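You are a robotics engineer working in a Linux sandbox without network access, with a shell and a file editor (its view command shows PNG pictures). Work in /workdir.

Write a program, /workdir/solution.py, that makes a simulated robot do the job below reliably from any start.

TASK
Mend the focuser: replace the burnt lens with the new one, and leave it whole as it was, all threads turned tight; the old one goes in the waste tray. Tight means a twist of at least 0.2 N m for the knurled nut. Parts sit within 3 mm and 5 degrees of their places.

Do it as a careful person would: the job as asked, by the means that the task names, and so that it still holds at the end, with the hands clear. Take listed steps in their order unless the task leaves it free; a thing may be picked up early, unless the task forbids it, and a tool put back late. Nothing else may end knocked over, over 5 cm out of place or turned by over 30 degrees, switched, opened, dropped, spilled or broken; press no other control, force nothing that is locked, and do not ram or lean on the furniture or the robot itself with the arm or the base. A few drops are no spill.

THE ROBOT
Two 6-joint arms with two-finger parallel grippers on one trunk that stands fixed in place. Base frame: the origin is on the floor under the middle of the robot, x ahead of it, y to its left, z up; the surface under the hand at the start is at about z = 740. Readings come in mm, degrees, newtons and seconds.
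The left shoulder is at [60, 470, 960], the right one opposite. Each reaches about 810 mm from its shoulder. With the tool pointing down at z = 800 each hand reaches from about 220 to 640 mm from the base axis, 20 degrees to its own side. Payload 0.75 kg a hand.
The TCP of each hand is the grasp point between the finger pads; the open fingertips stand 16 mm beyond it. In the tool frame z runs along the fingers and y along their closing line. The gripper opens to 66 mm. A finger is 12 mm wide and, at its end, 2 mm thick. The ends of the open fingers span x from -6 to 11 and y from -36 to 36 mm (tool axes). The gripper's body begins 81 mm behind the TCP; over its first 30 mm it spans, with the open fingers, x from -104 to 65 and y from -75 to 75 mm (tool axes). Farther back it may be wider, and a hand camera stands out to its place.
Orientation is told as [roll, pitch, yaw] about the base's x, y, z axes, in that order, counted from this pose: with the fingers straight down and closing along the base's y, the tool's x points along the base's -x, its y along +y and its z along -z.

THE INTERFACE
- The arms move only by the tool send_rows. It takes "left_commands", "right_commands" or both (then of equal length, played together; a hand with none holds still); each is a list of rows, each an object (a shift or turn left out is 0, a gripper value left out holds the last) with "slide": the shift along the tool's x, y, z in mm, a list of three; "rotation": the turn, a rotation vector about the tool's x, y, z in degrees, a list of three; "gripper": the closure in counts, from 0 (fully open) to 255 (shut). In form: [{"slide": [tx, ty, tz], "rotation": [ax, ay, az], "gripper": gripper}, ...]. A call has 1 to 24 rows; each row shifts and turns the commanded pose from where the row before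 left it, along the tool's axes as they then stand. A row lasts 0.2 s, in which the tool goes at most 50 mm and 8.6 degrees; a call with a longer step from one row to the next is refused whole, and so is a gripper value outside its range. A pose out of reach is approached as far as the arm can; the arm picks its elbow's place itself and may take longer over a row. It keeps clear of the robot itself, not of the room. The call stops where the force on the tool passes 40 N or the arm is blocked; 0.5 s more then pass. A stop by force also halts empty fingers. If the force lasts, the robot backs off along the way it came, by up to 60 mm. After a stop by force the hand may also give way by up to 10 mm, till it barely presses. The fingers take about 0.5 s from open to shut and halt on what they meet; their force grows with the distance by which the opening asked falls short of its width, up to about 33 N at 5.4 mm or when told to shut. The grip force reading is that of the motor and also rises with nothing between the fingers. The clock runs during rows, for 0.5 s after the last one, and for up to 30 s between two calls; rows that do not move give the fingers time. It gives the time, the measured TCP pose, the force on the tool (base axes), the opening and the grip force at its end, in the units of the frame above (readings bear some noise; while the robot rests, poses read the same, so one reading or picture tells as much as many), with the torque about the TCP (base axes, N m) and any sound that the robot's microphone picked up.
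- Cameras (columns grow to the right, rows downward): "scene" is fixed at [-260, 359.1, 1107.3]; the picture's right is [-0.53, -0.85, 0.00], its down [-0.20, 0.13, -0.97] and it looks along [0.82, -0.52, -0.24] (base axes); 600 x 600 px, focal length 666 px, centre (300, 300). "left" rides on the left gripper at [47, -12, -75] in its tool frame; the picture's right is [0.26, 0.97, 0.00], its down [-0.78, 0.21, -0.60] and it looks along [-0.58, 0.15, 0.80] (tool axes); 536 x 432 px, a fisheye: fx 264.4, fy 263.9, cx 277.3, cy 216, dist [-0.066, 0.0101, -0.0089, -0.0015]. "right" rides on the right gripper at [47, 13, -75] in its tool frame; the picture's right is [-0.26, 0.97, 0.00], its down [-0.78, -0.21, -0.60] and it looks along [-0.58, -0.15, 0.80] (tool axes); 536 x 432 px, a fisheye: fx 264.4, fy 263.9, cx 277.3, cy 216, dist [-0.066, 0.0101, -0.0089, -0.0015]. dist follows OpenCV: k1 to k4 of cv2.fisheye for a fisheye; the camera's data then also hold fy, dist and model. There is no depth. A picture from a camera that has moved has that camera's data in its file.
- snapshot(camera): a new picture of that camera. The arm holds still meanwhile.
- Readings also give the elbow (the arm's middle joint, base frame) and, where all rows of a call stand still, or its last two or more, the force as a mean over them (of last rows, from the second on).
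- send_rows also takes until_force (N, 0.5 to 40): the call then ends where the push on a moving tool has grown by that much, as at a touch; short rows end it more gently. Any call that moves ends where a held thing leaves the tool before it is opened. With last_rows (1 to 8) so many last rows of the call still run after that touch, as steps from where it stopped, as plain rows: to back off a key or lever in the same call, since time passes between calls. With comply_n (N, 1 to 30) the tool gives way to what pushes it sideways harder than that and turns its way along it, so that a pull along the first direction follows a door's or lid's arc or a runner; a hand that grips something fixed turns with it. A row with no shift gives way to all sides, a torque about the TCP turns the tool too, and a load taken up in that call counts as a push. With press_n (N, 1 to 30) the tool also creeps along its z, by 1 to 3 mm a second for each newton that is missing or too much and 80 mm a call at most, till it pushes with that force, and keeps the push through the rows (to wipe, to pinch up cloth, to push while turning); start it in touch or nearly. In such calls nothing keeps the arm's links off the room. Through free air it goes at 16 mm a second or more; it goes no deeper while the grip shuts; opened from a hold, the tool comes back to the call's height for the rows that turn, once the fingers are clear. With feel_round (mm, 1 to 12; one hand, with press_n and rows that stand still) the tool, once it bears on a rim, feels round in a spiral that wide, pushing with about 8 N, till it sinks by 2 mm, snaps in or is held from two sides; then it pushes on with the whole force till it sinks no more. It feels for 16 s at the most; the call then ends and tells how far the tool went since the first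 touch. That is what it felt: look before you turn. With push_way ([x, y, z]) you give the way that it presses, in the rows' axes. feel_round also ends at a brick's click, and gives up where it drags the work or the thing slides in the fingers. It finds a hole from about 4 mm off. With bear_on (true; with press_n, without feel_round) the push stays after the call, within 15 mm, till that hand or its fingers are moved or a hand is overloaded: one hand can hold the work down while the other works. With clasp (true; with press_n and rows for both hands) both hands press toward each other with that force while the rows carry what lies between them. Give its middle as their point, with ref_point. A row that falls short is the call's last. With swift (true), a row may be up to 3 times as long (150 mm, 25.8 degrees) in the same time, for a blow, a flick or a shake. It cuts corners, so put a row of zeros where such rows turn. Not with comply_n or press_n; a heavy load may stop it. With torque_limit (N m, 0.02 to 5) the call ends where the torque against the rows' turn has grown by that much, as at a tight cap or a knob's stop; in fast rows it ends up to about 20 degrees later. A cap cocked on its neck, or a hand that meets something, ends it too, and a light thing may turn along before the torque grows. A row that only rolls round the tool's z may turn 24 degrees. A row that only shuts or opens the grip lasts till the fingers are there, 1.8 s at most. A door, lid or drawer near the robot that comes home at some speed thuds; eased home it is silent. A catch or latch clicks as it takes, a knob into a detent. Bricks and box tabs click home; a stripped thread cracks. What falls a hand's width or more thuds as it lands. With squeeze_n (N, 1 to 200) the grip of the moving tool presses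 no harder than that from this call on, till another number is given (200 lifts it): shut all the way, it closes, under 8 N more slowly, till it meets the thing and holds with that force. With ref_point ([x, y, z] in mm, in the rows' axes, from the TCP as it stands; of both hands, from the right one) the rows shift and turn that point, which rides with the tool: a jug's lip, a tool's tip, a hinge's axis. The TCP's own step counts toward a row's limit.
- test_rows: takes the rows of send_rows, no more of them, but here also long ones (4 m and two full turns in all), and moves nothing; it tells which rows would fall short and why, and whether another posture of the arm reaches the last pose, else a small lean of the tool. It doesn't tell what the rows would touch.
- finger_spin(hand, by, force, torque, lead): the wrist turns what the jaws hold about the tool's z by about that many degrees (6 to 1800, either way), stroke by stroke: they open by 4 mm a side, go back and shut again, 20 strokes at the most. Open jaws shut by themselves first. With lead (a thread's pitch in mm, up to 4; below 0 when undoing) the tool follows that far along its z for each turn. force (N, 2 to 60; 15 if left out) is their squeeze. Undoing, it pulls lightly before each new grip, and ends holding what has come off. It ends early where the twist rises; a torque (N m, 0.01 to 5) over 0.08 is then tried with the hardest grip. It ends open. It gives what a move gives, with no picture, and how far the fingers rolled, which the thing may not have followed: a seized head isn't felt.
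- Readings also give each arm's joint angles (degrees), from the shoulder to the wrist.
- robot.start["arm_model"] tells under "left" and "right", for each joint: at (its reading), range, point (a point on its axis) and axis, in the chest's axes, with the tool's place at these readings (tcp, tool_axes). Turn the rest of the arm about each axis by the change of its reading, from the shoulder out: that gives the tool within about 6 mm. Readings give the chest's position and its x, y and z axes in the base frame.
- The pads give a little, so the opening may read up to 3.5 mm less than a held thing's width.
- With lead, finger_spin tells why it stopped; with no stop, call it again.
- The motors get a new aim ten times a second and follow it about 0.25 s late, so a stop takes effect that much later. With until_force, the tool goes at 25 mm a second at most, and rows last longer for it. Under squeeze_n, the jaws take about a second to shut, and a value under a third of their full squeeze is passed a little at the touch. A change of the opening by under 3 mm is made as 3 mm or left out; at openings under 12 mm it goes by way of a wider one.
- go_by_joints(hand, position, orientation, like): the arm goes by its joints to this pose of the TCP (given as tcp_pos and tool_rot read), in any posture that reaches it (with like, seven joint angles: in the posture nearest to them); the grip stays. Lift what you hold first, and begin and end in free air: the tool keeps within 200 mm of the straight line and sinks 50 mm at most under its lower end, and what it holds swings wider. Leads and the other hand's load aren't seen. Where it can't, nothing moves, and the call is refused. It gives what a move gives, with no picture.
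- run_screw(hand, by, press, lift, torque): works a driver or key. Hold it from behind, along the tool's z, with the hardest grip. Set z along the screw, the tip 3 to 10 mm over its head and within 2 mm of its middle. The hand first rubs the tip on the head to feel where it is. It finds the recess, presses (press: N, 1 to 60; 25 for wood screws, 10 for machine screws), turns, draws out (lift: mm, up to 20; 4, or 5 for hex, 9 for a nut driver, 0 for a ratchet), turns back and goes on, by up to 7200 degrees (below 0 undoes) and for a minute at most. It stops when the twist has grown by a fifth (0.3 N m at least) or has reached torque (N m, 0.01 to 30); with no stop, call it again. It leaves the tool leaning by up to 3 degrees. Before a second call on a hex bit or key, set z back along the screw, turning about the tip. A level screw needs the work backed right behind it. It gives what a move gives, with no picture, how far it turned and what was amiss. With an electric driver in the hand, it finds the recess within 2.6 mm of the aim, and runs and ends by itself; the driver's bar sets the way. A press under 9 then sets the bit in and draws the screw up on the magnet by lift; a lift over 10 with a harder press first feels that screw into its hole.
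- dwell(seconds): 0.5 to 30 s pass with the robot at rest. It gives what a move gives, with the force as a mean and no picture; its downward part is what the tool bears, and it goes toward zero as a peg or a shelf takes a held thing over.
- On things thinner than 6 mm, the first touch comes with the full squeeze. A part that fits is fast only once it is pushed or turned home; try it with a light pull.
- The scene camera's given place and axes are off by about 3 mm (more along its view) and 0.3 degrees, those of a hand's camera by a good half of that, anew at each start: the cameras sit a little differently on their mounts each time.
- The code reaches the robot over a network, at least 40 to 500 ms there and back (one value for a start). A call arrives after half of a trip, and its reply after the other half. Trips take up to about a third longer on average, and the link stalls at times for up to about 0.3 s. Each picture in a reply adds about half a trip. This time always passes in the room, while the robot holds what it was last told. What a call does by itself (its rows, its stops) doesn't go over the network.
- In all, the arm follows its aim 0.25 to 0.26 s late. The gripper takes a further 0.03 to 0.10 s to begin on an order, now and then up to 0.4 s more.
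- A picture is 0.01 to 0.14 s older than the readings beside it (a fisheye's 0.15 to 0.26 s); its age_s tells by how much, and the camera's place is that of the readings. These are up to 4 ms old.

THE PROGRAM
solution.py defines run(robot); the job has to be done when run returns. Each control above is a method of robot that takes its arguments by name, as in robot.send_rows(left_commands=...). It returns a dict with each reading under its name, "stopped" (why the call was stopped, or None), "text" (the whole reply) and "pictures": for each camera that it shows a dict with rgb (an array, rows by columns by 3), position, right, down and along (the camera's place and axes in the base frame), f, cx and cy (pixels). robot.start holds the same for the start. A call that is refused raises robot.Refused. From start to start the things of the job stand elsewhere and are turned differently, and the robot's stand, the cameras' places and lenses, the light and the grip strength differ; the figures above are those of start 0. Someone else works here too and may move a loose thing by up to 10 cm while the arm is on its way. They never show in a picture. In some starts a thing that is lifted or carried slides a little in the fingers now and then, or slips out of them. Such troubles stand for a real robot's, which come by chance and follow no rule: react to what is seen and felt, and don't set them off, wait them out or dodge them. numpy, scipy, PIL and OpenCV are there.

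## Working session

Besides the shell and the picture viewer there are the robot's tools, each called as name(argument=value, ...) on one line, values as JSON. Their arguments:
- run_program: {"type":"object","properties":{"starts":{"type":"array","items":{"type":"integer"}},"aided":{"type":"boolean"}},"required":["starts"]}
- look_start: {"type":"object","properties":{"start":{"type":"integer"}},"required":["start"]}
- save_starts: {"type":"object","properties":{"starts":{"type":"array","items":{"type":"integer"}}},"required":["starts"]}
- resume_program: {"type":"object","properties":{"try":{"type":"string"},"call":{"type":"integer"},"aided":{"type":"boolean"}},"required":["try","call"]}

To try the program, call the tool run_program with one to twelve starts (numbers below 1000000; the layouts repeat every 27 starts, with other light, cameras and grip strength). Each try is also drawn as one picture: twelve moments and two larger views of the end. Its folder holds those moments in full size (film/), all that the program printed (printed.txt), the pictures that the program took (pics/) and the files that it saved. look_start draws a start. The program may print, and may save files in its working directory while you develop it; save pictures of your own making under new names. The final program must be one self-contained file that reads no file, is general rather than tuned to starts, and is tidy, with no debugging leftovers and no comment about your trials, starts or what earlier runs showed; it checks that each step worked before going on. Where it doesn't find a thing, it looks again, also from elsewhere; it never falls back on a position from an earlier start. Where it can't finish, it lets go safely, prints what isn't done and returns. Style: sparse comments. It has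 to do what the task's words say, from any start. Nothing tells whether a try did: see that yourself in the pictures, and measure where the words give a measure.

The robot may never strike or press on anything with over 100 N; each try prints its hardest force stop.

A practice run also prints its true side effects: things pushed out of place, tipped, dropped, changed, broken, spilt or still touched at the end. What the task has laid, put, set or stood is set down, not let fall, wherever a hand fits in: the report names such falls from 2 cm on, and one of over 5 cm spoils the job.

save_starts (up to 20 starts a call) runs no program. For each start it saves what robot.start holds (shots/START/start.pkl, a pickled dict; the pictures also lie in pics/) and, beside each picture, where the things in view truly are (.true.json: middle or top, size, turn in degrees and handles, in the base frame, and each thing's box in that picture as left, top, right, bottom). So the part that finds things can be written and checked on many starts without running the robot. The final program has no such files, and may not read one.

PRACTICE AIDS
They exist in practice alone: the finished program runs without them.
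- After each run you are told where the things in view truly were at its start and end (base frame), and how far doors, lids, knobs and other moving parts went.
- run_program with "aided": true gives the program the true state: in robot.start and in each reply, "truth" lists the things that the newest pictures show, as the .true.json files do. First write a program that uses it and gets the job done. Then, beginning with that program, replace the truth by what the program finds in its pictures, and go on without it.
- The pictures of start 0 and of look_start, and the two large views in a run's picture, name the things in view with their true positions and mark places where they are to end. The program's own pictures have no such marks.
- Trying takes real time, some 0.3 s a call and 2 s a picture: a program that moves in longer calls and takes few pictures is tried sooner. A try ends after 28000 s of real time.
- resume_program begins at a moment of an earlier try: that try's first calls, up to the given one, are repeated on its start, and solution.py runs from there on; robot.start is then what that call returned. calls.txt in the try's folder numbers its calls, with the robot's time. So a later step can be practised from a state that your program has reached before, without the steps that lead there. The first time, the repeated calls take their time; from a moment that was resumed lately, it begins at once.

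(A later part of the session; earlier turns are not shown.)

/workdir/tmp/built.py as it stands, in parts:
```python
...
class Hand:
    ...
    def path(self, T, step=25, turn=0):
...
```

View /workdir/runs/058_start350141/film.png

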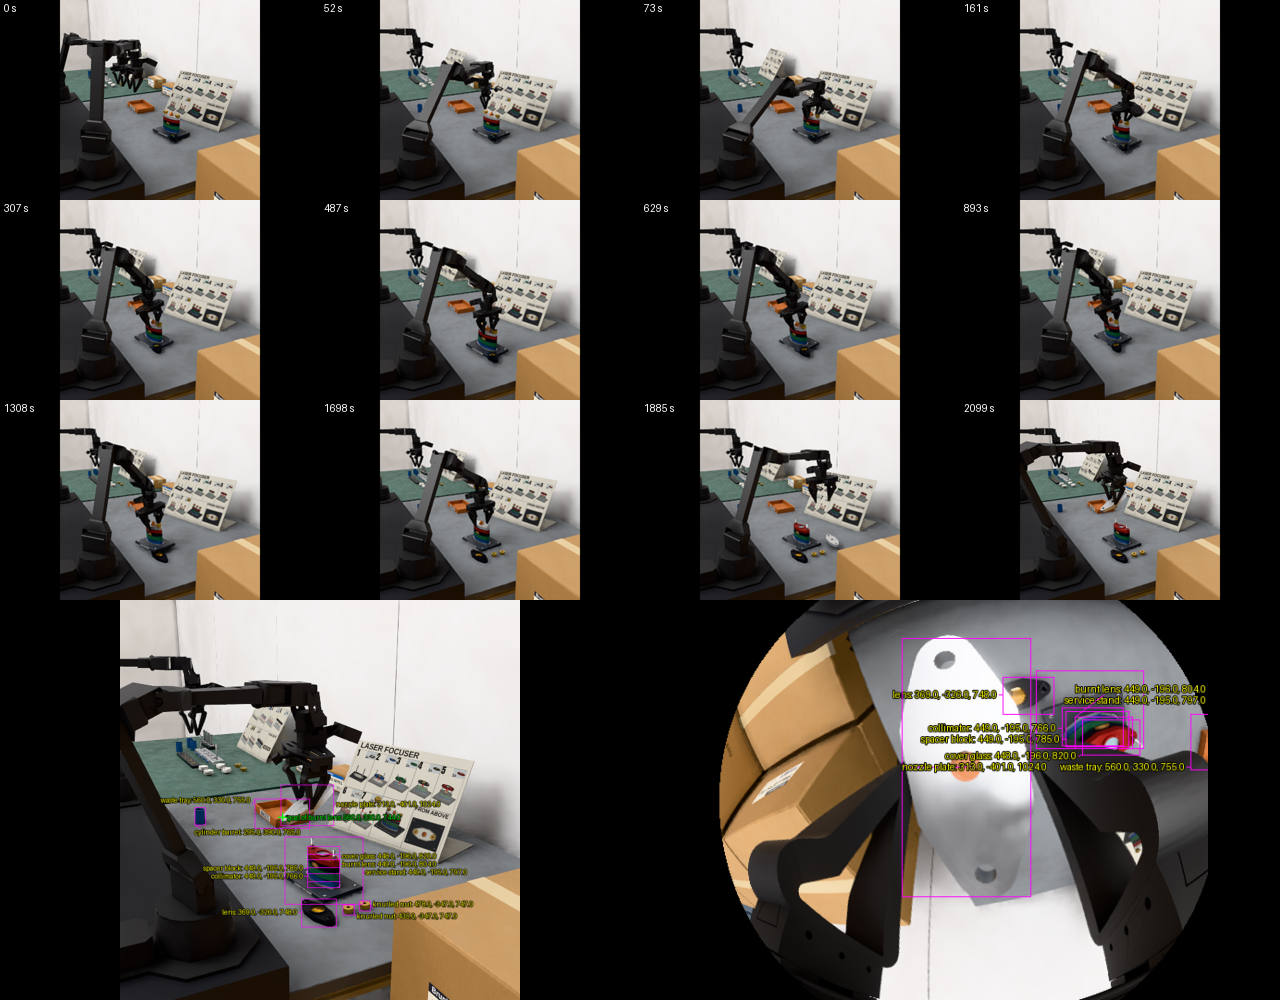

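View /workdir/runs/058_start909316/film.png

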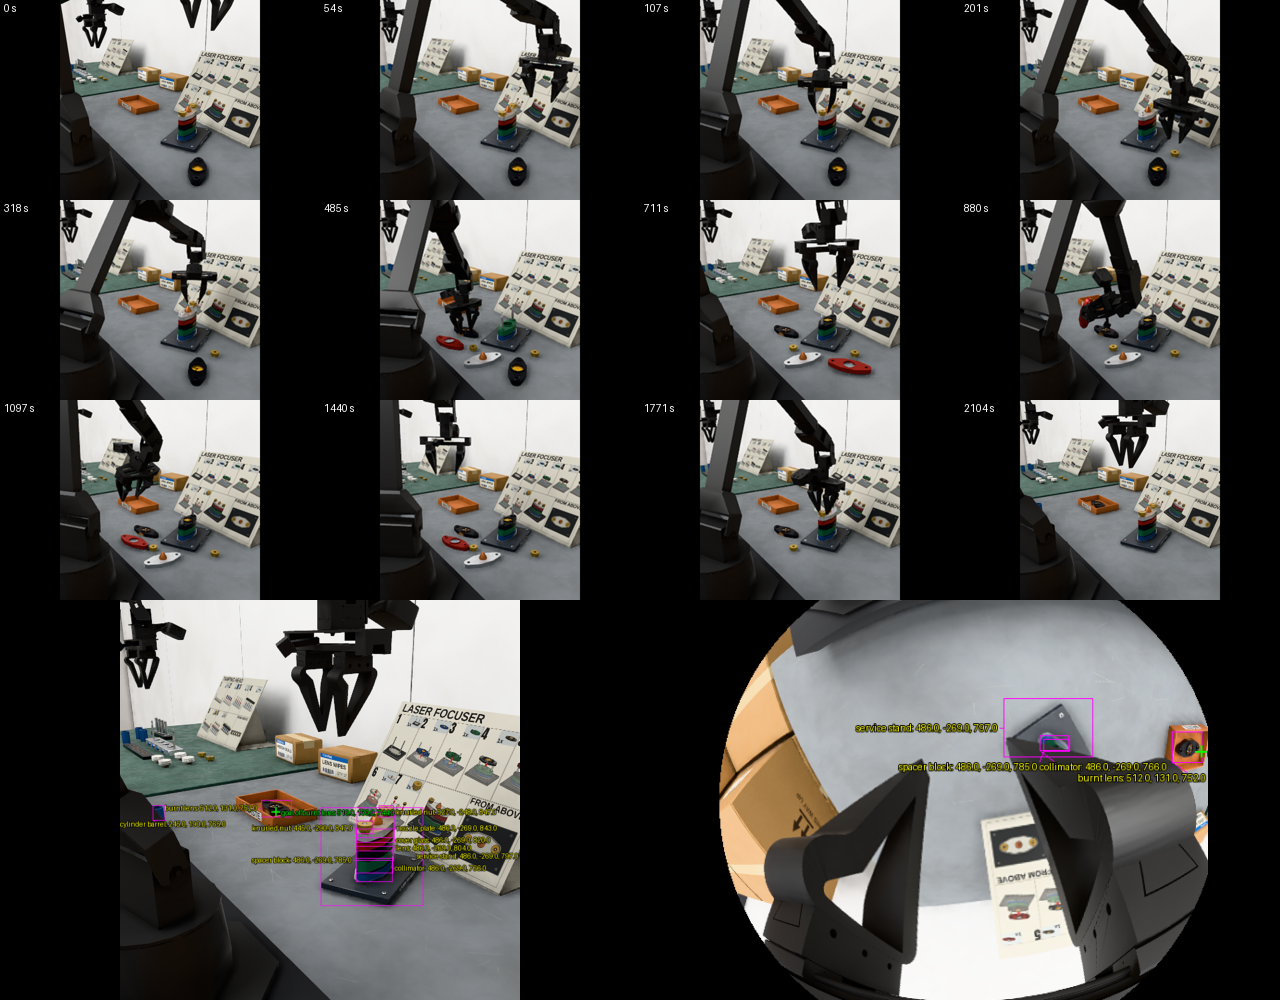

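View /workdir/runs/058_start126853/film.png

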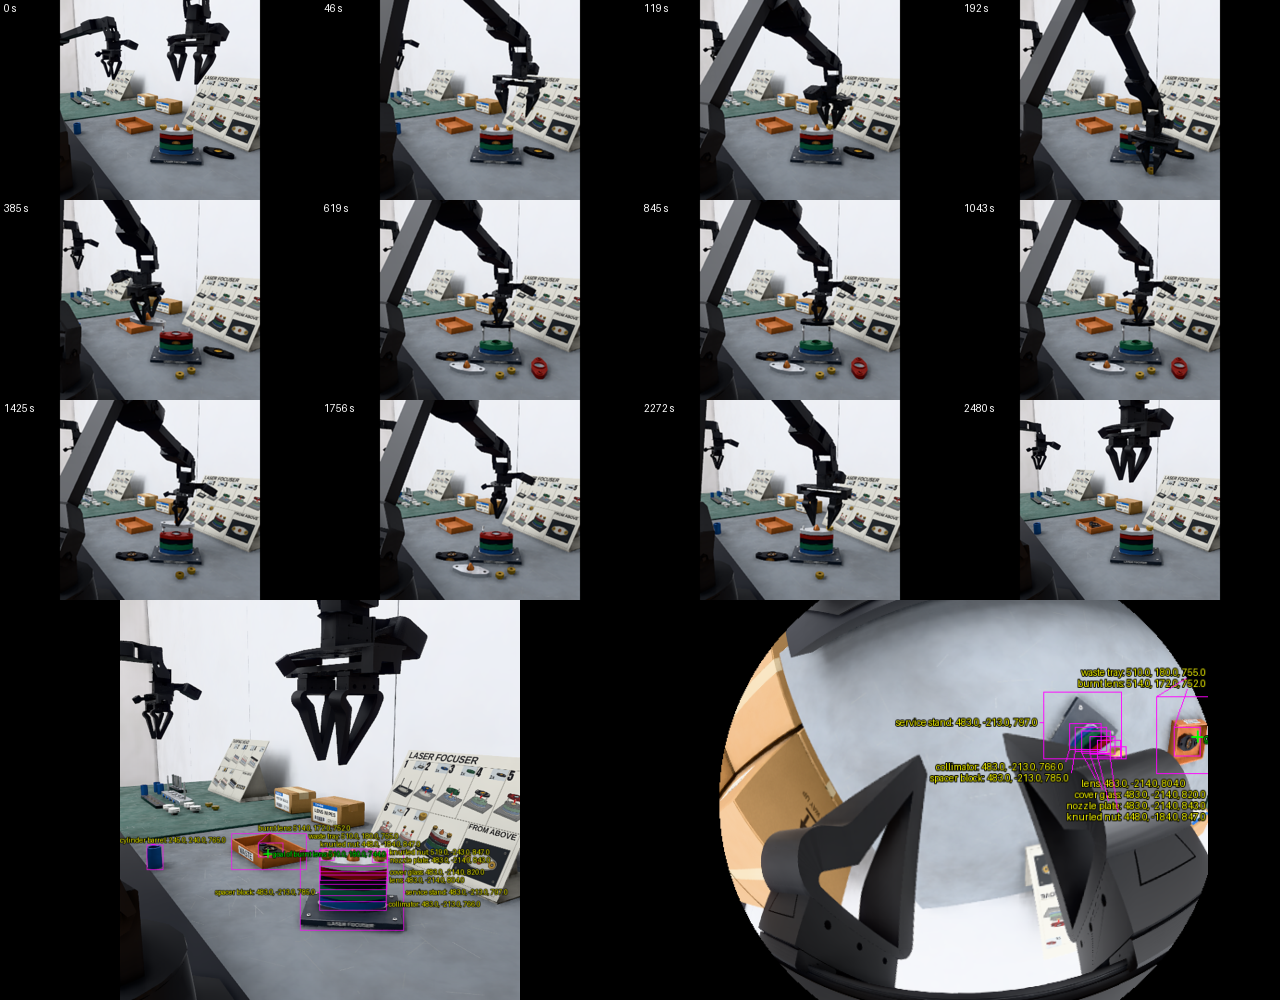

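```bash
cd /workdir; cat dev/hand.py; cat dev/dbg.py
```

```text
from models import *
from dbg import *  #dbg
TOP=740.
TIP=15.85
JOLT=2.5
DOWN=np.diag([-1.,1,-1])
JOINTS=[0,1,3,4,5,6]
# How far each joint trails its aim when it turns down or up its range, in degrees.
TRAIL=np.array([[-.12,-1.8,-.3,-.15,-.3,-.25],[.18,.4,.55,.15,.1,.25]])
def from_rpy(rpy): return Rotation.from_euler('xyz',rpy,degrees=True).as_matrix()@DOWN
def tool_yaw(T): return heading(T[:,1])-90
def wrap(a,period=360): return (a+period/2)%period-period/2
def angle(R): return np.degrees(np.linalg.norm(logm(R)))
def tool_at(p,yaw): return pose(p,rz(yaw)@DOWN)
def raised(T,z): return pose([0,0,z])@T
def tilt(W): return np.degrees(np.arccos(np.clip(W[2,2],-1,1)))
def slope(W): return 90-abs(90-tilt(W))
def level(T,step=180): return pose(T[:3,3],expm(rz(heading(T[:3,2]))[:,1]*-np.radians(wrap(tilt(T),step)))@T[:3,:3])
def settled(W): return level(W) if slope(W)<5 else W
def jaw(w): return dict(gripper=float(np.clip(255*(1-w/66),0,255)))
def title(name): return 'knurled nut' if 'nut' in name else dict(burnt='burnt lens',lens='new lens',red='cover glass',white='nozzle plate')[name]
class Trouble(Exception): pass
class Dropped(Trouble): pass
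class Hopeless(Trouble): pass

class Hand:
    def __init__(s,robot,side):
        s.robot,s.side=robot,side
        m=robot.start['arm_model'][side]; chest=np.array(robot.start['chest position'])
        s.at=np.array(m['at'])[JOINTS]; s.pts=np.array(m['point'])[JOINTS]+[0,0,chest[2]]; s.axes=unit(np.array(m['axis'])[JOINTS])
        s.home=pose(np.array(m['tcp'])+[0,0,chest[2]],ortho(np.array(m['tool_axes']).T))
        s.limits=np.array(m['range'],float)[JOINTS].T+[[4,4,18,4,4,4],[-4,-1.5,-10,-4,-4,-4]]
        s.shoulder=s.pts[1]; s.spin=np.sign(s.axes[5]@s.home[:3,2])
        s.dp,s.dR=np.zeros(3),np.eye(3); s.trail=TRAIL.copy(); s.mount=mount(side)
        s.read(robot.start); s.command=s.raw; s.lag=np.zeros(6); s.holds=s.held=None; s.aligned=False
    def fk(s,q,jac=False):
        T=np.eye(4);P,A=[],[]
        for pt,ax,R in zip(s.pts,s.axes,expm(s.axes*np.radians(q-s.at)[:,None])):
            P.append(app(T,pt));A.append(T[:3,:3]@ax);T=T@pose(pt-R@pt,R)
        T=T@s.home
        if not jac: return T
        return T,np.radians(np.vstack([np.cross(A,T[:3,3]-np.array(P)).T,np.array(A).T]))
    def ik(s,T,q):
        q=np.array(q,float)
        for _ in range(40):
            F,J=s.fk(q,True)
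            dq=np.linalg.lstsq(J,np.r_[T[:3,3]-F[:3,3],logm(T[:3,:3]@F[:3,:3].T)],rcond=None)[0]
            q+=dq*min(1,15/max(np.abs(dq).max(),1e-9))
            if np.abs(dq).max()<1e-3: return q
    def posture(s,T,spare=0):
        """The joint angles for a pose, or None where it is out of reach."""
        T=s.untrue(T); wrist=app(T,[0,0,-200])-s.shoulder
        if np.linalg.norm(wrist)>610: return None
        q=np.array([0,35,60,0,85,0.]); q[0]=wrap(heading(wrist)-heading(s.fk(q)[:3,3]-s.shoulder))*np.sign(s.axes[0,2])
        D=s.fk(q)[:3,:3].T@T[:3,:3]; q[5]=s.spin*np.degrees(np.arctan2(D[1,0]-D[0,1],D[0,0]+D[1,1]))
        q=s.ik(T,q); m=spare*np.array([1,.3,1,1,1,0])+[0,0,0,0,0,max(spare,6)]
        if q is not None and (q>s.limits[0]+m).all() and (q<s.limits[1]-m).all() and q[4]>20 and abs(q[3])<100: return q
    def read(s,d):
        s.raw=pose(d[s.side+'_tcp_pos'],from_rpy(d[s.side+'_tool_rot']))
        q=np.array(d[s.side+'_joint angles'])[JOINTS]; fine=s.ik(s.raw,q)
        s.q=fine if fine is not None and np.abs(fine-q).max()<3 else q
        s.width=d[s.side+'_width']; s.force=np.array(d[s.side+'_wrist_force']); s.torque=np.array(d[s.side+'_wrist_torque'])
        LAST['read']=d  #dbg
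        return d
    def true(s,T): return pose(T[:3,3]+s.dp,s.dR@T[:3,:3])
    def untrue(s,T): return pose(T[:3,3]-s.dp,s.dR.T@T[:3,:3])
    @property
    def pose(s): return s.true(s.raw)
    def send(s,rows,**kw):
        d=s.read(s.robot.send_rows(**{s.side+'_commands':rows},**kw))
        log_rows(s,d,rows,kw)  #dbg
        for row in rows: s.command=s.command@pose(row.get('slide',[0,0,0]),expm(np.radians(row.get('rotation',[0,0,0]))))
        if d['stopped']: s.command=s.raw
        aim=s.ik(s.command,s.q)
        if aim is not None: s.lag=aim-s.q
        if s.holds and s.width<8: raise Dropped('the %s slipped out of the fingers'%title(s.holds))
        return d
    def play(s,aims,still=1,**kw):
        """Sends joint aims as rows."""
        prev=s.command; rows=[]
        for a in aims:
            T=s.fk(a); D=inv(prev)@T; prev=T
            k=int(max(1,np.ceil(np.linalg.norm(D[:3,3])/45),np.ceil(angle(D[:3,:3])/8)))
            rv=logm(D[:3,:3])/k
            for i in range(k): rows.append(dict(slide=(expm(rv*i).T@D[:3,3]/k).tolist(),rotation=np.degrees(rv).tolist()))
        rows+=[{}]*still
        for i in range(0,len(rows),24):
            d=s.send(rows[i:i+24],**kw)
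            if d['stopped']: break
        return d
    def learn(s,way):
        """Notes how far the joints trailed in a free move; way is -1, 0 or 1 for each."""
        lo,hi=s.trail; off=np.where(way>0,s.lag-hi,np.where(way<0,s.lag-lo,0))*.6
        off=np.clip(off,s.lag-hi,s.lag-lo); new=s.trail+off
        other=int(off[1]<0 if way[1]==0 else way[1]<0)
        new[other,1]=s.trail[other,1]
        new[other,1]=new[1-other,1]+(2*other-1)*np.clip(new[1,1]-new[0,1],1.2,2.8)
        s.trail=new
    def ease(s,lag,dq,soft=.15):
        lo,hi=s.trail
        return np.clip(lag+dq*(hi-lo)/soft,lo,hi)
    def path(s,T,step=25,turn=0):
        A=s.raw; B=s.untrue(T); rv=logm(rz(-turn)@B[:3,:3]@A[:3,:3].T)
        n=int(max(1,np.ceil(np.linalg.norm(B[:3,3]-A[:3,3])/step),np.ceil(max(np.degrees(np.linalg.norm(rv)),abs(turn))/7)))
        qs=[s.q]
        for u in np.arange(1,n+1)/n:
            q=s.ik(pose(A[:3,3]+(B[:3,3]-A[:3,3])*u,rz(turn*u)@expm(rv*u)@A[:3,:3]),qs[-1])
            if q is None or (q<np.minimum(s.limits[0]-1,qs[-1])).any() or (q>np.maximum(s.limits[1]+1,qs[-1])).any(): return None
            qs.append(q)
        return qs
    def swing(s,T):
        """A path by the joints that hardly sinks below its ends, for where the straight one is out of reach."""
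        q=s.posture(T)
        if q is None: return None
        qs=list(np.linspace(s.q,q,int(np.abs(q-s.q).max()/4)+2)); z=[s.fk(q)[2,3] for q in qs]
        return qs if min(z)>min(z[0],z[-1])-20 else None
    def move(s,T,step=25,free=True,**kw):
        t=wrap(yaw_of(T[:3,:3]@s.pose[:3,:3].T))
        qs=s.path(T,step,t) or s.path(T,step,t-360*np.sign(t))
        if qs is None and min(T[2,3],s.pose[2,3])>TOP+150: qs=s.swing(T)
        if qs is None: raise Trouble('a place is out of reach')
        lag=s.lag; aims=[]
        for a,b in zip(qs,qs[1:]):
            lag=s.ease(lag,b-a); aims.append(b+lag)
        d=s.play(aims,**kw); last=qs[-1]-qs[max(0,len(qs)-3)]
        if free and not d['stopped']: s.learn(np.sign(last)*(np.abs(last)>.4))
        return d
    def error(s,T):
        return T[:3,3]-s.pose[:3,3],np.degrees(logm(T[:3,:3]@s.pose[:3,:3].T))
    def settle(s,T,side=.5,up=2,turn=.6,tries=6):
        """Creeps up to a pose, sparing the heavy joints a reversal where it can."""
        for i in range(tries+1):
            dp,dr=s.error(T)
            if np.hypot(*dp[:2])<side and abs(dp[2])<up and np.abs(dr).max()<turn: return True
            if i==tries: return False
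            W=np.r_[1/side,1/side,1/up,np.full(3,np.degrees(1)/turn)]
            e=np.r_[dp,s.dR.T@np.radians(dr)]*W; J=s.fk(s.q,True)[1]*W[:,None]
            cost=np.array([2,2,2,1,1,1.])
            dq=np.linalg.solve(J.T@J+np.diag(cost**2),J.T@e)
            for j in (1,2):
                if dq[j]*(s.lag-s.trail.mean(0))[j]<0 and abs(dq[j])<.15: cost[j]=100
            dq=np.linalg.solve(J.T@J+np.diag(cost**2),J.T@e)
            if s.play([s.q+dq+s.lag+(s.ease(s.lag,dq,.1)-s.lag)*.8])['stopped']: return False
            s.learn(np.zeros(6))
    def lower(s,T,step=3.,short=2.5,steer=.5):
        """Feels down the vertical through T. Tells whether it met something above T."""
        def joints(z,q):
            q=s.ik(s.untrue(raised(T,z)),q)
            if q is None: raise Trouble('a place is out of reach')
            return q
        z=s.pose[2,3]-T[2,3]; q=joints(z,s.q); lag=s.lag; trim=np.zeros(6); idle=2.
        while z>.01:
            z=max(z-step,0); goal=joints(z,q); lag=s.ease(lag,goal-q,.1); q=goal; before=s.pose[2,3]
            d=s.play([q+lag+trim]); dp,dr=s.error(raised(T,z)); J=s.fk(q,True)[1]
            note('    lower',round(z,1),dp,dr,s.force)  #dbg
            if d['stopped'] or -dp[2]>short+np.clip(idle+2.5-s.force[2],0,2)*3: return True
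            if before-s.pose[2,3]>.7*step: idle=min(s.force[2],idle+1)
            if dp[2]>0: z-=dp[2]; trim+=np.linalg.solve(J,[0,0,dp[2],0,0,0]); q=joints(z,q)
            trim+=steer*np.linalg.solve(J,np.r_[dp[:2],0,np.radians(dr)])
        return False
    def haul(s,T,step=8.,lead=50.,near=4.,lift=5.):
        """Drags what the hand holds over the table to T, bearing some of its weight. Tells whether it got there."""
        carrot=s.pose; q=s.q; lag=np.clip(s.lag,*s.trail); lag[1]=s.trail[0,1]; stops=0; way=unit((T-s.pose)[:3,3]*[1,1,0])
        for i in range(90):
            left=(T[:3,3]-s.pose[:3,3])*[1,1,0]; far=np.linalg.norm(left)
            if far<near or left@way<1: return True
            if np.linalg.norm(carrot[:2,3]-s.pose[:2,3])>lead or s.width<42: break
            share=min(1,(step if np.linalg.norm(s.force)<26 else 3)/far); rise=np.clip((s.force[2]+lift)*.15,-1,2.5) if i else 0
            carrot=pose(carrot[:3,3]+left*share+[0,0,rise],expm(logm(T[:3,:3]@carrot[:3,:3].T)*share)@carrot[:3,:3])
            goal=s.ik(s.untrue(carrot),q)
            if goal is None or (goal<s.limits[0]-2).any() or (goal>s.limits[1]+2).any(): break
            eased=s.ease(lag,goal-q); eased[1]=lag[1]; lag=eased; q=goal
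            stopped=s.play([q+lag],still=0)['stopped']
            note('    haul',s.pose[:3,3],s.force,s.width)  #dbg
            if stopped:
                stops+=1; carrot=raised(s.pose,2); q=s.q
                if stops>2: break
        return False
    def bide(s,seconds):
        """Holds still until the time is up or what the hand grips gives a jolt."""
        for _ in range(seconds//30):
            before=s.pose; s.read(s.robot.dwell(seconds=30))
            d=LAST['d']=LAST['read']; note('dwelt',rel(),s.pose[:3,3]-before[:3,3],np.degrees(logm(s.pose[:3,:3]@before[:3,:3].T)),s.force,s.width,[e for e in extra(d) if 'heard' in e])  #dbg
            if np.linalg.norm(s.pose[:3,3]-before[:3,3])>JOLT: return
    def give_way(s):
        """Follows the push on the tool until little is left of it."""
        for _ in range(8):
            if np.linalg.norm(s.force)<7: return
            s.move(pose(np.clip(s.force*.25,-3,3))@s.pose,free=False)
    def relax(s):
        """Takes the push off without lifting."""
        mid,half=s.trail.mean(0),(s.trail[1]-s.trail[0])/4
        s.play([s.q+np.clip(s.lag,mid-half,mid+half)],still=0)
    def rock(s,sway):
        """Bears down lightly and sways from side to side, to ease a part over a ledge."""
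        s.relax(); down=np.linalg.solve(s.fk(s.q,True)[1],[0,0,-1,0,0,0])
        s.play([s.q+s.ease(s.lag,down*2,.1)+down*1.5],still=0)
        steps=np.diff([(0,0,0),(1,0,0),(-1,0,0),(0,0,0),(0,1,0),(0,-1,0),(0,0,0),(0,0,1),(0,0,-1),(.7,.7,0),(-.7,-.7,0),(0,0,0)],axis=0)*sway/2
        s.send([dict(slide=[x,y,0],rotation=[0,0,turn/2.5]) for x,y,turn in steps.tolist() for _ in (0,1)]+[{}])
    def roll_angle(s): return s.q[5]*s.spin
    def roll(s,to,first=(),last=(),rate=23.5,**kw):
        deg=to-s.roll_angle(); n=int(max(1,np.ceil(abs(deg)/rate)))
        return s.send(list(first)+[dict(rotation=[0,0,deg/n])]*n+list(last),**kw)
    def grip(s,width,**kw):
        if width: s.holds=None
        s.send([jaw(width)],**kw); return s.width
    def look(s,tag=''):
        pic=s.robot.snapshot(camera=s.side)['pictures'][s.side]; v=View(pic)
        v.hand,v.raw=s,s.raw; v.T=s.pose@s.mount; v.blind=[(fingers(s.width),inv(s.mount))]
        log_look(s,v,pic,tag)  #dbg
        return v
    def look_past(s):
        """A picture in which what the hand holds is blanked out."""
        v=s.look()
        if s.holds: v.blind.append((part_model(s.holds),inv(s.mount)@s.held))
        return v
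import pickle,numpy as np,os,time
np.set_printoptions(precision=2,suppress=True,linewidth=200)
LOG=[]; LAST={}
def extra(d):
    return [l for l in d['text'].split('\n') if not l.startswith(('left_','right_','chest','clock','stops so')) and 'allow' not in l]
def log_rows(h,d,rows,kw):
    LOG.append(('rows',h.side,{k:v for k,v in d.items() if k!='pictures'},kw,rows)); LAST['d']=d
    if extra(d): note('   !',[e[:110] for e in extra(d)])
def log_look(h,v,pic,tag):
    v.n=len([l for l in LOG if l[0]=='look']); v.tag=tag
    LOG.append(('look',h.side,tag,pic,dict(raw=h.raw,dp=h.dp,dR=h.dR,mount=h.mount,width=h.width,n=v.n,truth=LAST.get('d',{}).get('truth'))))
def log_fit(v,name,W,score,e):
    LOG.append(('fit',getattr(v,'n',-1),name,W,score,e))
def ncalls(): return LAST.get('base',0)+len([l for l in LOG if l[0] in('rows','look','call')])
def truth(name): return [(t['centre'],t['yaw'],t['tilt']) for t in LAST.get('d',{}).get('truth',[]) if name in t['name'] and 'centre' in t]
def save(job,name):
    hs=[job.right,job.left]; r=job.robot; job.robot=None
    for h in hs: h.robot=None
    pickle.dump((job,ncalls()),open('ck_'+name+'.pkl','wb')); print('SAVED',name,'call',ncalls(),'clock',LAST.get('d',{}).get('clock'))
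    job.robot=r
    for h in hs: h.robot=r
def load(run,name,robot):
    job,LAST['base']=pickle.load(open('/workdir/runs/%s/ck_%s.pkl'%(run,name),'rb'))
    job.robot=job.right.robot=job.left.robot=robot
    return job
def dump(): pickle.dump(LOG,open('log.pkl','wb'))
VERBOSE=True
NOTES=open('notes.txt','w') if os.path.basename(os.getcwd())!='workdir' else None
def note(*a,quiet=False):
    a=('%d/%d'%(ncalls(),len([l for l in LOG if l[0]=='look'])),)+a
    if NOTES: print(*a,file=NOTES,flush=True)
    else: print(*a)

def I(v): return np.round(v).astype(int)
def rel():
    T={t['name']:t for t in LAST.get('d',{}).get('truth',[]) if 'centre' in t}
    if 'service stand' not in T or 'lens' not in T: return ''
    S,L=T['service stand'],T['lens']; a=np.radians(S['yaw']); c=np.array(S['centre'])
    if 'nozzle plate' in T: c=c-(np.array(T['nozzle plate']['centre'])-c)*57/46.5
    d=(np.array(L['centre'])-c)[:2]@np.array([[np.cos(a),-np.sin(a)],[np.sin(a),np.cos(a)]])
    return '[S %d,%d y%d t%d L %d,%d z%d y%d t%d]'%(*c[:2],S['yaw'],S['tilt'],*d.round(),L['centre'][2]-748,(L['yaw']-S['yaw']+90)%180-90,L['tilt'])
def truth_of(name):
    return truth('knurled nut' if 'nut' in name else dict(burnt='burnt lens',red='cover glass',white='nozzle plate').get(name,'lens')) if name!='lens' else [(t['centre'],t['yaw'],t['tilt']) for t in LAST.get('d',{}).get('truth',[]) if t['name']=='lens' and 'centre' in t]
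```

```bash
cd /workdir; cat tools/sheet.py; ls runs/058_start350141/pics | tail -6; ls runs/058_start126853/pics | wc -l; grep -n snapshot runs/058_start350141/calls.txt | tail -45 | cut -d: -f2 | awk '{printf "%s@%s ",$1,$2}'; echo; cat runs/058_start126853/printed.txt; cat tmp/exp.py; cat dev/models.py
```

```text
import sys;sys.path.insert(0,'/workdir/dev')
from hand import *
rows=[]
for r in sys.argv[1:]:
    L=pickle.load(open('runs/%s/log.pkl'%r,'rb'))
    ims=[l[3]['rgb'] for l in L if l[0]=='look']+[l[1]['rgb'] for l in L if l[0]=='scene']
    ims=[cv2.resize(i[:,:,::-1],(400,322),interpolation=cv2.INTER_AREA) for i in ims]
    rows+=[np.hstack(ims[:4]),np.hstack(ims[4:8])]
cv2.imwrite('tmp/a.png',np.vstack(rows))
968_right.json
968_right.png
970_right.json
970_right.png
981_right.json
981_right.png
480
657@1555.2 668@1570.7 679@1586.0 686@1597.3 697@1612.6 708@1627.7 715@1639.2 724@1652.5 736@1672.0 748@1686.0 752@1691.7 754@1693.7 770@1711.8 772@1715.4 774@1720.7 776@1753.8 778@1763.6 782@1767.5 785@1771.9 790@1783.8 792@1785.8 805@1798.5 807@1800.5 820@1813.2 822@1815.2 831@1833.5 836@1845.6 838@1847.6 850@1860.2 859@1877.0 861@1880.1 863@1885.5 865@1918.7 867@1929.0 871@1936.6 873@1938.6 882@1948.5 904@1992.0 906@1995.1 908@2000.5 910@2033.6 912@2043.1 916@2049.6 918@2051.6 929@2063.2 
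Setback: the cover glass slipped out of the fingers
Setback: the new lens does not go onto the posts
Setback: the new lens does not go onto the posts
Setback: the new lens does not go onto the posts
Setback: the nozzle plate does not go onto the posts
Setback: the nozzle plate does not go onto the posts
Setback: the nozzle plate does not go onto the posts
The focuser is mended.
import os,time,traceback,job,hand
from job import *
START=int(os.getcwd().rsplit('start',1)[1]) if 'runs' in os.getcwd() else -1
def tr(name): return ' '.join('%d,%d,%d y%d t%d'%(*c,y,t) for c,y,t in truth_of(name))
def clock(): return round(LAST['d']['clock'])
class Cap(BaseException): pass
def run_with(robot,j):
    job.Job=lambda r:j; job.run(robot)
def reclaim(j,name,label):
    h=j.right; j.loose[name]=on_table(h.pose@h.held); h.grip(h.width+14); h.send([{}]*3); h.move(j.within(h,raised(h.pose,max(5,TOP+200-h.pose[2,3])))); t=clock()
    h.look(); h.send([{}]); print(label,'fell',tr(name),end=' -> ')
    for k in range(3):
        try: j.let_go(); j.reclaim(h,name); break
        except Trouble as e: print('TROUBLE',e,end='; '); note('TROUBLE',e)
    else: raise Cap
    if name not in j.loose: print('seated',tr(name)); j.take_off(name); return
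    h.send([{}]); print('now',tr(name),'thinks',I(middle(j.loose[name])),round(tilt(j.loose[name])),clock()-t,'s',flush=True)
def spill(j,name,lean,high=4):
    h=j.right; nut='nut' in name
    grasps=[g for g in round_knurl() if abs(grip_angle(inv(g.T))-48)<1] if nut else by_flats((42,))
    if not j.pick(h,name,grasps): j.bring(name,lambda W:j.choose(h,W,grasps,(name,)) is not None); assert j.pick(h,name,grasps)
    for W in j.spots(name):
        for side in (0,180):
            G=pose(R=W[:3,:3]@rz(side)@DOWN@ry(lean)); P=G@h.held; G=pose(W[:3,3]-np.r_[middle(P)[:2],lowest(name,P)-high])@G
            if j.fits(h,G,60,(name,),7,3,45) is not None:
                j.travel(h,raised(G,40),TOP+130); h.move(G,step=8); return reclaim(j,name,'spill %d'%lean)
def over(j,name,x,y,z=135,turn=0):
    h=j.right; j.fetch(name,by_knurl() if 'nut' in name else by_flats())
    for side in (0,180):
        G=j.stand@pose([x,y,z],rz(turn+side))@inv(h.held)
        if 'nut' in name: G=tool_at(G[:3,3],j.ahead(h,G))
        if h.posture(G,5) is not None: j.travel(h,G); return reclaim(j,name,'over %d,%d,%d'%(x,y,turn))
    j.let_go()
def drops(robot,name,cases,limit=520):
    j=Job(robot); j.survey(); j.prepare(); j.kept=[]
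    if name!='lens': j.undo_nut(1)
    if name in ('white','red','burnt'):
        j.undo_nut(-1)
        for kind in ('white','red','burnt'):
            j.take_off(kind)
            if kind==name: break
    for c in cases:
        if clock()>limit: break
        note('CASE',c)
        try: (spill if len(c)<3 else over)(j,name,*c)
        except Trouble as e: print('case',c,'not staged:',e); j.let_go()
def shaky(robot,p=.06,most=5,posts=False):
    rng=np.random.default_rng(START); send=Hand.send; count=[0]
    def slip(s,rows,**kw):
        if s.holds and count[0]<most and s.pose[2,3]>TOP+60 and (len(rows)>1 and gap(s.pose,J.stand)<(8 if 'nut' not in s.holds else 55) and s.pose[2,3]<TOP+125 if posts else len(rows)>3) and rng.random()<p:
            count[0]+=1; k=rng.integers(1,len(rows)); rows=[dict(r) for r in rows[:k]]+[dict(r) for r in (rows[k:]+[{}]*4)[:4]]
            rows[k].update(jaw(s.width+8)); name=s.holds; s.holds=None; send(s,rows[:24]); s.holds=name; print('let slip',name,'at',I(app(inv(J.stand),s.pose[:3,3])),clock()); rows=[jaw(0)]
        return send(s,rows,**kw)
    Hand.send=slip; J=Job(robot); rec=J.reclaim
    def told(h,name):
        h.look(); h.send([{}]); print('  fell',tr(name)); rec(h,name); print('  reclaimed',clock())
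    J.reclaim=told; run_with(robot,J)
def dispatch(robot,plan):
    t0=time.time()
    try: plan[START](robot)
    except Cap: print('CAP')
    except Trouble as e: print('TROUBLE',e)
    except Exception: print(traceback.format_exc()[-700:])
    finally: dump(); print('wall',time.strftime('%H:%M',time.gmtime(t0)),round(time.time()-t0))
def tip_nut(j,name,grip,target):
    h=j.right; W=j.lie_of(h,name)
    grasps=[g for g in round_knurl() if abs(abs(grip_angle(inv(g.T)))-grip)<1 and (W@g.T)[2,2]<-.6 and abs((W@g.T)[2,1])<.2]; grasps=[g._replace(T=g.T@pose([0,0,-2.5*(grip<50)])) for g in grasps]
    if not j.pick(h,name,grasps):
        j.bring(name,lambda W:j.choose(h,W,grasps,(name,)) is not None)
        if not j.pick(h,name,grasps): raise Trouble('no staging grasp')
    for W in j.spots(name):
        for side,lean in product((0,180,90,-90),(42,-42)):
            G=pose(R=W[:3,:3]@rz(side)@DOWN@ry(lean)); P=G@h.held; G=pose(W[:3,3]-np.r_[middle(P)[:2],lowest(name,P)-2])@G
            if abs(tilt(P)-target)<12 and j.fits(h,G,60,(name,),4,3,45) is not None:
                j.travel(h,raised(G,40),TOP+130); h.move(G,step=8); return
    raise Trouble('no staging place')
def nut_case(robot,cases,limit=520):
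    j=Job(robot); j.survey(); j.prepare(); j.kept=[]; j.undo_nut(1); name='nut 1'; h=j.right
    for c in cases:
        if clock()>limit: break
        note('CASE',c)
        try:
            if c=='side': tip_nut(j,name,48,90); reclaim(j,name,'side')
            elif c=='over':
                tip_nut(j,name,48,90); j.loose[name]=on_table(h.pose@h.held); h.grip(h.width+14); h.move(raised(h.pose,50),step=12); j.hunt(h,name)
                print('staged',tr(name),round(tilt(j.loose[name]))); tip_nut(j,name,90,132); reclaim(j,name,'upside down')
            else: over(j,name,*c)
            j.fetch(name,by_knurl()); h.look(); h.send([{}]); print('   fetched',tr(name),clock()); j.lay(h,None)
        except Trouble as e: print('case',c,'failed:',e); j.let_go(); return
from vis import *
MR=ortho(np.array([[-.256,-.7757,-.5769],[.9667,-.2055,-.1526],[0,-.5968,.8024]]))
def mount(side):
    if side=='right': return pose([47.2,12.6,-76],MR)
    return pose([47.2,-12.6,-76],np.diag([1,-1,1])@MR@np.diag([-1,1,1]))
DARK=(50,50,50)
def fingers(w):
    out=[]
    for sg in (-1,1):
        f=lambda q:np.array([[x,sg*(w/2+y)] for x,y in q])
        tip=ring(f([(7.75,0),(-1.76,0),(-1.76,3),(7.75,3)]),15.85)
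        mid=ring(f([(15.34,3.5),(-14.5,3.5),(-14.5,17.4),(15.34,17.4)]),-20)
        out.append(Solid(mid,tip,DARK,DARK))
        out.append(Solid(ring(f([(28,7.5),(-33,7.5),(-33,30),(28,30)]),-72),mid,DARK,DARK))
        out.append(prism(f([(28,6),(10,6),(10,28),(28,28)]),-72,-33,DARK,DARK))
    return out
def finger_edges(w):
    A0,A,B,C,D=np.array([[7.75,0,15.85],[7.75,3,15.85],[-1.76,0,15.85],[-21.63,5.46,-40],[15.34,17.37,-20]])
    P,T=[],[]
    for sg in (-1,1):
        for a,b,us in ((A0,B,np.linspace(.2,.8,8)),(B,C,np.linspace(.04,.9,20)),(D,A,np.linspace(.35,.94,14))):
            P.append((a+(b-a)*us[:,None]+[0,w/2,0])*[1,sg,1]); T.append(np.tile((b-a)*[sg,1,sg],(len(us),1)))
    return np.vstack(P),unit(np.vstack(T))
def fit_mount(view,side,w,M):
    P,T=finger_edges(w); M0=mount(side)
    for reach in (14,8,4,3):
        uv=view.project(app(inv(M),P)); n=unit(view.project(app(inv(M),P+.1*T))-uv)[:,::-1]*[-1,1]
        off,q=find_edges(view,dict(uv=uv,n=n,a=np.full((len(P),3),40.),b=np.full((len(P),3),170.)),reach)
        target=(uv*n).sum(1)+off
        res=lambda d:(view.project(app(inv(M),P-d))*n).sum(1)-target
        for it in range(4):
            r=res(np.zeros(3)); J=np.array([(res(d*.01)-r)/.01 for d in np.eye(3)]).T
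            wt=q/(1+(r/(reach/(2+2*it)))**2)**2
            M=pose(-np.linalg.solve((J.T*wt)@J+np.eye(3)*.05,(J.T*wt)@r+.05*(M[:3,3]-M0[:3,3])))@M
    return M,float(np.mean((q>0)&(np.abs(res(np.zeros(3)))<.6)))

COL=dict(base=((100,103,115),(70,73,85)),ped=((200,200,205),(150,150,155)),blue=((70,120,210),(90,115,180)),green=((40,150,90),(40,95,65)),burnt=((65,65,78),(40,40,48)),lens=((65,65,78),(40,40,48)),red=((200,50,45),(125,40,40)),white=((238,236,238),(165,167,175)),gold=((235,195,105),(190,160,85)),copper=((220,130,80),(220,135,90)),tray=((225,125,55),(220,120,50)),steel=((235,235,235),(200,200,200)))
def disc(r,x,y,z,col,n=12,**kw): return prism(circle(r,x,y,n),z-.05,z+.02,col,col,rims=(z==0,z>0),upright=False,**kw)
OUT=outline(13,20,24.1)
def nut_model(x=0,z=0,hole=True):
    S=[prism(circle(12.3,x),z+5,z+14,*COL['gold'],rims=(1,1))]
    if hole: S.append(disc(3.9,x,0,z+14,(90,75,50)))
    return S
GLASS=dict(green=(70,70,20),burnt=(125,85,45),lens=(215,175,60),red=(170,200,215))
def plate_model(kind,z=0,weight=1,details=True):
    th=18 if kind=='green' else 12
    S=[prism(OUT,z,z+th,*COL[kind],weight=weight)]
    if not details: return S
    if kind=='lens': S+=[disc(4.4,x,0,z+th+4,(15,15,18),weight=weight) for x in (-46,46)]
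    if kind=='white': S.append(Solid(ring(circle(11.3),z+12),ring(circle(3.4),z+31),*COL['copper'],weight=weight*.5))
    else: S.append(disc(15.6,0,0,z+th+4,GLASS[kind],24,weight=weight*.3))
    return S
SEAT=dict(blue=18,green=34,burnt=56,lens=56,red=72,white=88)
POST=113.5
def stand_model(stack,nuts):
    S=[prism(box(85,60),0,13,*COL['base'],step=5,weight=.15)]
    for x in (-1,1):
        for y in (-1,1): S.append(prism(circle(3.8,x*72.1,y*47.1,12),13,14.3,*COL['steel'],upright=False,weight=3))
    for kind in stack: S+=plate_model(kind,SEAT[kind],kind==stack[-1],kind==stack[-1])
    for x in (-1,1):
        if x in nuts: S+=nut_model(46*x,100+nuts[x],False)
        else: S.append(prism(circle(3.9,46*x,0,12),SEAT[stack[-1]]+12,POST,*COL['steel'],weight=0))
    return S

def hull_points(side,w):
    P=[(x,sg*(w/2+y),z) for z,xs,ys in ((15.8,(-2,8),(0,3)),(0,(-8,11),(1,9)),(-20,(-15,16),(3,18)),(-40,(-27,0,28),(5,25)),(-68,(-20,20),(7,27))) for x in xs for y in ys for sg in (-1,1)]
    P+=[(x,y,-68) for x in (-19,0,19) for y in np.linspace(-76,76,11)]
    P+=[(x,y*(1 if side=='right' else -1),z) for x,z in ((35,-76),(52,-64),(66,-74)) for y in (2,23)]
    P+=[(x,y,z) for x,z in ((-35,-82),(-65,-108),(-97,-96),(-106,-116)) for y in (-23,0,23)]
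    P+=[(x,y,z) for x in (-35,35) for y in (-35,35) for z in (-110,-150,-190,-230)]
    return np.array(P,float)
def block(T,hx,hy,r,top): return inv(T),np.array([hx,hy]),r,top
def clearance(P,blocks):
    least=np.inf
    for C,half,r,top in blocks:
        Q=app(C,P); d=np.abs(Q[:,:2])-half
        side=np.linalg.norm(np.maximum(d,0),axis=1)+np.minimum(d.max(1),0)-r
        least=min(least,np.maximum(side,Q[:,2]-top).min())
    return least
def middle(W): return app(W,[0,0,7])
def part_blocks(name,W):
    F=pose(middle(W)-[0,0,7],rz(yaw_of(W))); top=16+np.abs(W[2,:2])@[59,24]
    if 'nut' in name: return [block(F,0,0,13,14+6*np.hypot(*W[2,:2]))]
    return [block(F,46,0,13,top),block(F,18,0,25,top),block(F,0,0,11,31 if name=='white' else 16)]
def stack_blocks(W,top='white',nuts=(-1,1)):
    posts=[block(W@pose([46*x,0,0]),0,0,13 if x in nuts else 4,114) for x in (-1,1)]
    return posts+part_blocks(top,W@pose([0,0,SEAT[top]]))
def part_model(name):
    if 'nut' in name: return nut_model()+[prism(circle(7.8),0,5,*COL['gold']),disc(3.9,0,0,0,(90,75,50))]
    holes=[disc(4.4,x,0,0,(15,15,18),weight=.5) for x in (-46,46)]
    return plate_model(name)+holes+([disc(15.6,0,0,0,GLASS[name],24,weight=.5)] if name in GLASS else [])
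def lowest(name,W): return app(W,np.vstack([so.P for so in part_model(name)]))[:,2].min()
FLIP=pose(R=np.diag([1.,-1,-1]))
def other_side(name): return pose([0,0,19 if 'nut' in name else 12])@FLIP
def tray_model(): return [prism(box(92,57),0,30,*COL['tray'],step=5)]
def tray_blocks(W): return [block(W@pose([x,y,0]),hx,hy,3,30) for x,y,hx,hy in ((92,0,0,57),(-92,0,0,57),(0,57,92,0),(0,-57,92,0))]
```

```bash
cd /workdir; cat dev/vis.py | sed -n 60,192p
```

```text
        E=[]
        for i in range(n):
            if rims[0]: E.append((lo[i],lo[nx[i]],i,n,True))
            if rims[1]: E.append((hi[i],hi[nx[i]],i,n+1,True))
            if upright: E.append((lo[i],hi[i],i,i-1 if i else n-1,False))
        P,T,F,S,L=[],[],[],[],[]
        for a,b,fa,fb,rim in E:
            l=np.linalg.norm(b-a); k=max(1,int(round(l/step)))
            for u in (np.arange(k)+.5)/k:
                P.append(a+(b-a)*u);T.append((b-a)/max(l,1e-9));F.append((fa,fb));S.append(rim);L.append(l/k)
        s.P,s.Tn,s.F,s.rim,s.len=np.array(P).reshape(-1,3),np.array(T).reshape(-1,3),np.array(F,int).reshape(-1,2),np.array(S,bool),np.array(L)
    def edges(s,eye):
        front=(s.N@eye-s.D>0)[s.F]
        return np.flatnonzero((front[:,0]!=front[:,1])|(front[:,0]&front[:,1]&s.rim))
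    def hit(s,eye,d):
        t=np.full(len(d),np.inf); face=np.zeros(len(d),int)
        m=s.mid-eye; along=d@m
        i=np.flatnonzero((m@m-along**2<s.rad**2)&(along>-s.rad))
        if len(i):
            den=d[i]@s.N.T; den[np.abs(den)<1e-9]=1e-9
            q=(s.D-s.N@eye)/den
            qin=np.where(den<0,q,-np.inf); f=qin.argmax(1); tin=qin.max(1)
            ok=(tin<np.where(den>0,q,np.inf).min(1))&(tin>0)
            t[i[ok]]=tin[ok]; face[i[ok]]=f[ok]
        return t,face

def ring(xy,z): return np.c_[xy,np.full(len(xy),float(z))]
def circle(r,x=0,y=0,n=24):
    a=(np.arange(n)+.5)*2*np.pi/n; r=r/np.cos(np.pi/n)
    return np.c_[x+r*np.cos(a),y+r*np.sin(a)]
def prism(xy,z0,z1,top,side,**kw): return Solid(ring(xy,z0),ring(xy,z1),top,side,**kw)
def box(hx,hy): return np.array([[hx,hy],[-hx,hy],[-hx,-hy],[hx,-hy]],float)
def outline(r,fx,fy):
    c=np.array([46.,0]); v=np.array([fx,fy])-c
    a=np.arctan2(v[1],v[0])-np.arccos(r/np.linalg.norm(v))
    t=np.linspace(-a,a,11)
    half=np.vstack([[fx,-fy],c+r*1.005*np.c_[np.cos(t),np.sin(t)],[fx,fy]])
    return np.vstack([half,-half])

TABLE=np.array([178.,182,188])
def cast(scene,d):
    """scene: (solids, pose in the camera) pairs. Gives depth, colour and owner along each ray."""
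    depth=np.full(len(d),np.inf); col=np.tile(TABLE,(len(d),1)); who=np.full(len(d),-1)
    for k,(solids,T) in enumerate(scene):
        eye=inv(T)[:3,3]; dl=d@T[:3,:3]
        for so in solids:
            t,f=so.hit(eye,dl); m=t<depth
            if m.any():
                depth[m]=t[m]; who[m]=k
                col[m]=np.where((f[m]>=len(so.N)-2)[:,None],so.top,so.side)
    return depth,col,who

def edge_points(view,solids,T,others=(),blind=(),gap=2.0,contrast=28):
    eye=inv(T)[:3,3]
    idx=[so.edges(eye) for so in solids]
    P=np.vstack([so.P[i] for so,i in zip(solids,idx)]); Tn=np.vstack([so.Tn[i] for so,i in zip(solids,idx)])
    W=np.concatenate([so.weight*so.len[i] for so,i in zip(solids,idx)])
    ids=np.concatenate([np.c_[np.full(len(i),k),i] for k,i in enumerate(idx)])
    Pc=app(T,P); uv=view.project(Pc); t=(view.project(app(T,P+.1*Tn))-uv)/.1
    W=np.minimum(W*np.linalg.norm(t,axis=1)/4,2); n=unit(t)[:,::-1]*[1,-1]
    r=np.linalg.norm(Pc,axis=1); scene=[(solids,T)]+list(others)
    k=np.flatnonzero(view.inside(uv,6)&(W>0.02))
    k=k[cast(scene,Pc[k]/r[k,None])[0]>r[k]-1.0]
    side=[view.rays(uv[k]+sg*gap*n[k]) for sg in (-1,1)]
    a,b=[cast(scene,d)[1] for d in side]
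    ok=np.linalg.norm(b-a,axis=1)>contrast
    if blind:
        for sg in (-1,1):
            ok&=cast(blind,view.rays(uv[k]+sg*3*n[k]))[2]<0
    k=k[ok]
    return dict(P=P[k],uv=uv[k],n=n[k],w=W[k],a=a[ok],b=b[ok],ids=ids[k])

def find_edges(view,e,reach):
    s=np.arange(-reach-1.5,reach+1.51,.5)
    prof=view.sample(e['uv'][:,None]+s[None,:,None]*e['n'][:,None])
    dc=e['b']-e['a']; g=np.einsum('nsc,nc->ns',prof[:,4:]-prof[:,:-4],unit(dc)); s=s[2:-2]
    peak=(g[:,1:-1]>=g[:,:-2])&(g[:,1:-1]>g[:,2:])
    cap=.45*np.linalg.norm(dc,axis=1)[:,None]
    sc=np.where(peak,np.minimum(g[:,1:-1],cap)*np.exp(-.5*(s[1:-1]/reach)**2)+.05*g[:,1:-1],-1)
    i=sc.argmax(1)+1; r=np.arange(len(i)); g0,g1,g2=g[r,i-1],g[r,i],g[r,i+1]
    off=s[i]+.25*(g0-g2)/np.minimum(g0-2*g1+g2,-1e-6)
    good=(sc.max(1)>0)&(g1>np.maximum(7,.2*cap[:,0]))
    return np.where(good,off,0),good*np.clip(g1/35,0,1)

def nudge(T,x): return T@pose(x[:3],expm(x[3:6]))
def fit(view,solids,T,others=(),blind=(),prior=None,reaches=(8,5,3,2.5,2.5)):
    """Edge fit of a pose in the camera. prior: (pose, six sigmas in the object's axes)."""
    for reach in reaches:
        e=edge_points(view,solids,T,others,blind)
        if len(e['P'])<8: return T,0.,None
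        off,q=find_edges(view,e,reach)
        target=(e['uv']*e['n']).sum(1)+off
        pol=np.clip((e['b']-e['a']).sum(1)/150,-1,1); bias=0.
        res=lambda T:(view.project(app(T,e['P']))*e['n']).sum(1)-target
        for it in range(4):
            r0=res(T); J=np.array([(res(nudge(T,np.eye(6)[j]*1e-3))-r0)/1e-3 for j in range(6)]+[pol]).T
            r=r0+bias*pol
            c=max(.5,reach/(2+it*1.5)); w=e['w']*q/(1+(r/c)**2)**2
            H=(J.T*w)@J; b=(J.T*w)@r
            H[6,6]+=1/.3**2; b[6]+=bias/.3**2
            D=inv(prior[0])@T if prior else np.eye(4); sg=np.array(prior[1] if prior else [100]*3+[1]*3,float)
            H[:6,:6]+=np.diag(1/sg**2); b[:6]+=np.r_[D[:3,3],logm(D[:3,:3])]/sg**2
            x=-np.linalg.solve(H,b); T=nudge(T,x); bias+=x[6]
    r=res(T)+bias*pol
    e.update(r=r,q=q,target=target,pol=pol,bias=bias,cov=np.linalg.inv(H)[:6,:6],wr=w)
    return T,float((e['w']*(q>0)*(np.abs(r)<1)).sum()/e['w'].sum()),e

def shift_search(view,solids,T,others=(),blind=(),span=40,top=1):
    """Turns the line of sight so that the model's edges meet those of the picture."""
    e=edge_points(view,solids,T,others,blind)
    if len(e['P'])<8: return [T]
    k=slice(None,None,max(1,len(e['P'])//250))
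    img=cv2.GaussianBlur(view.img,(0,0),1.5)
    g=np.arange(-span,span+1,2.); S=np.stack(np.meshgrid(g,g),-1).reshape(-1,2)
    uv=e['uv'][k][:,None]+S; n=e['n'][k][:,None]*2.5; dc=(e['b']-e['a'])[k]
    d=np.einsum('nsc,nc->ns',view.sample(uv+n,img)-view.sample(uv-n,img),unit(dc))
    sc=(np.clip(d/(.5*np.linalg.norm(dc,axis=1)[:,None]),-.5,1)*e['w'][k][:,None]).sum(0)
    c=e['uv'].mean(0); out=[]
    for _ in range(top):
        best=S[sc.argmax()]; sc[np.linalg.norm(S-best,axis=1)<8]=-np.inf
        out.append(pose(R=expm(np.cross(view.rays(c),view.rays(c+best))))@T)
    return out

def draw(view,es,scale=2,crop=None):
    im=cv2.resize(view.rgb[:,:,::-1],None,fx=scale,fy=scale,interpolation=cv2.INTER_CUBIC)
    im=(255*(im/255.)**.8).astype(np.uint8)
    for e in es:
        if e is None: continue
        for i,uv in enumerate(e['uv']):
            good='r' in e and e['q'][i]>0 and abs(e['r'][i])<1
            cv2.circle(im,tuple(int(round(((v+.5)*scale-.5)*16)) for v in uv),16,(0,200,0) if good else (255,0,255),-1,cv2.LINE_AA,4)
    if crop: im=im[int(crop[1]*scale):int(crop[3]*scale),int(crop[0]*scale):int(crop[2]*scale)]
    return im
```

```bash
cd /workdir; cat > tmp/cs.py <<'E'
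import sys,glob,os,cv2,numpy as np
run,out=sys.argv[1],sys.argv[2]; sel=sys.argv[3]; cols=int(sys.argv[4]) if len(sys.argv)>4 else 5
fs=sorted(glob.glob('/workdir/runs/%s/pics/*.png'%run),key=lambda f:int(os.path.basename(f).split('_')[0]))
fs=eval('fs['+sel+']'); w=1600//cols; ims=[]
for f in fs:
    im=cv2.resize(cv2.imread(f),(w,int(w*432/536)),interpolation=cv2.INTER_AREA); cv2.putText(im,os.path.basename(f)[:-4],(4,16),0,.5,(0,255,255),1); ims.append(im)
while len(ims)%cols: ims.append(ims[0]*0)
cv2.imwrite(out,np.vstack([np.hstack(ims[i:i+cols]) for i in range(0,len(ims),cols)]))
E
python3 tmp/cs.py 058_start350141 tmp/a.png -35: 7; python3 tmp/cs.py 058_start126853 tmp/b.png 60:200:4 7
```

```text
(no output)
```

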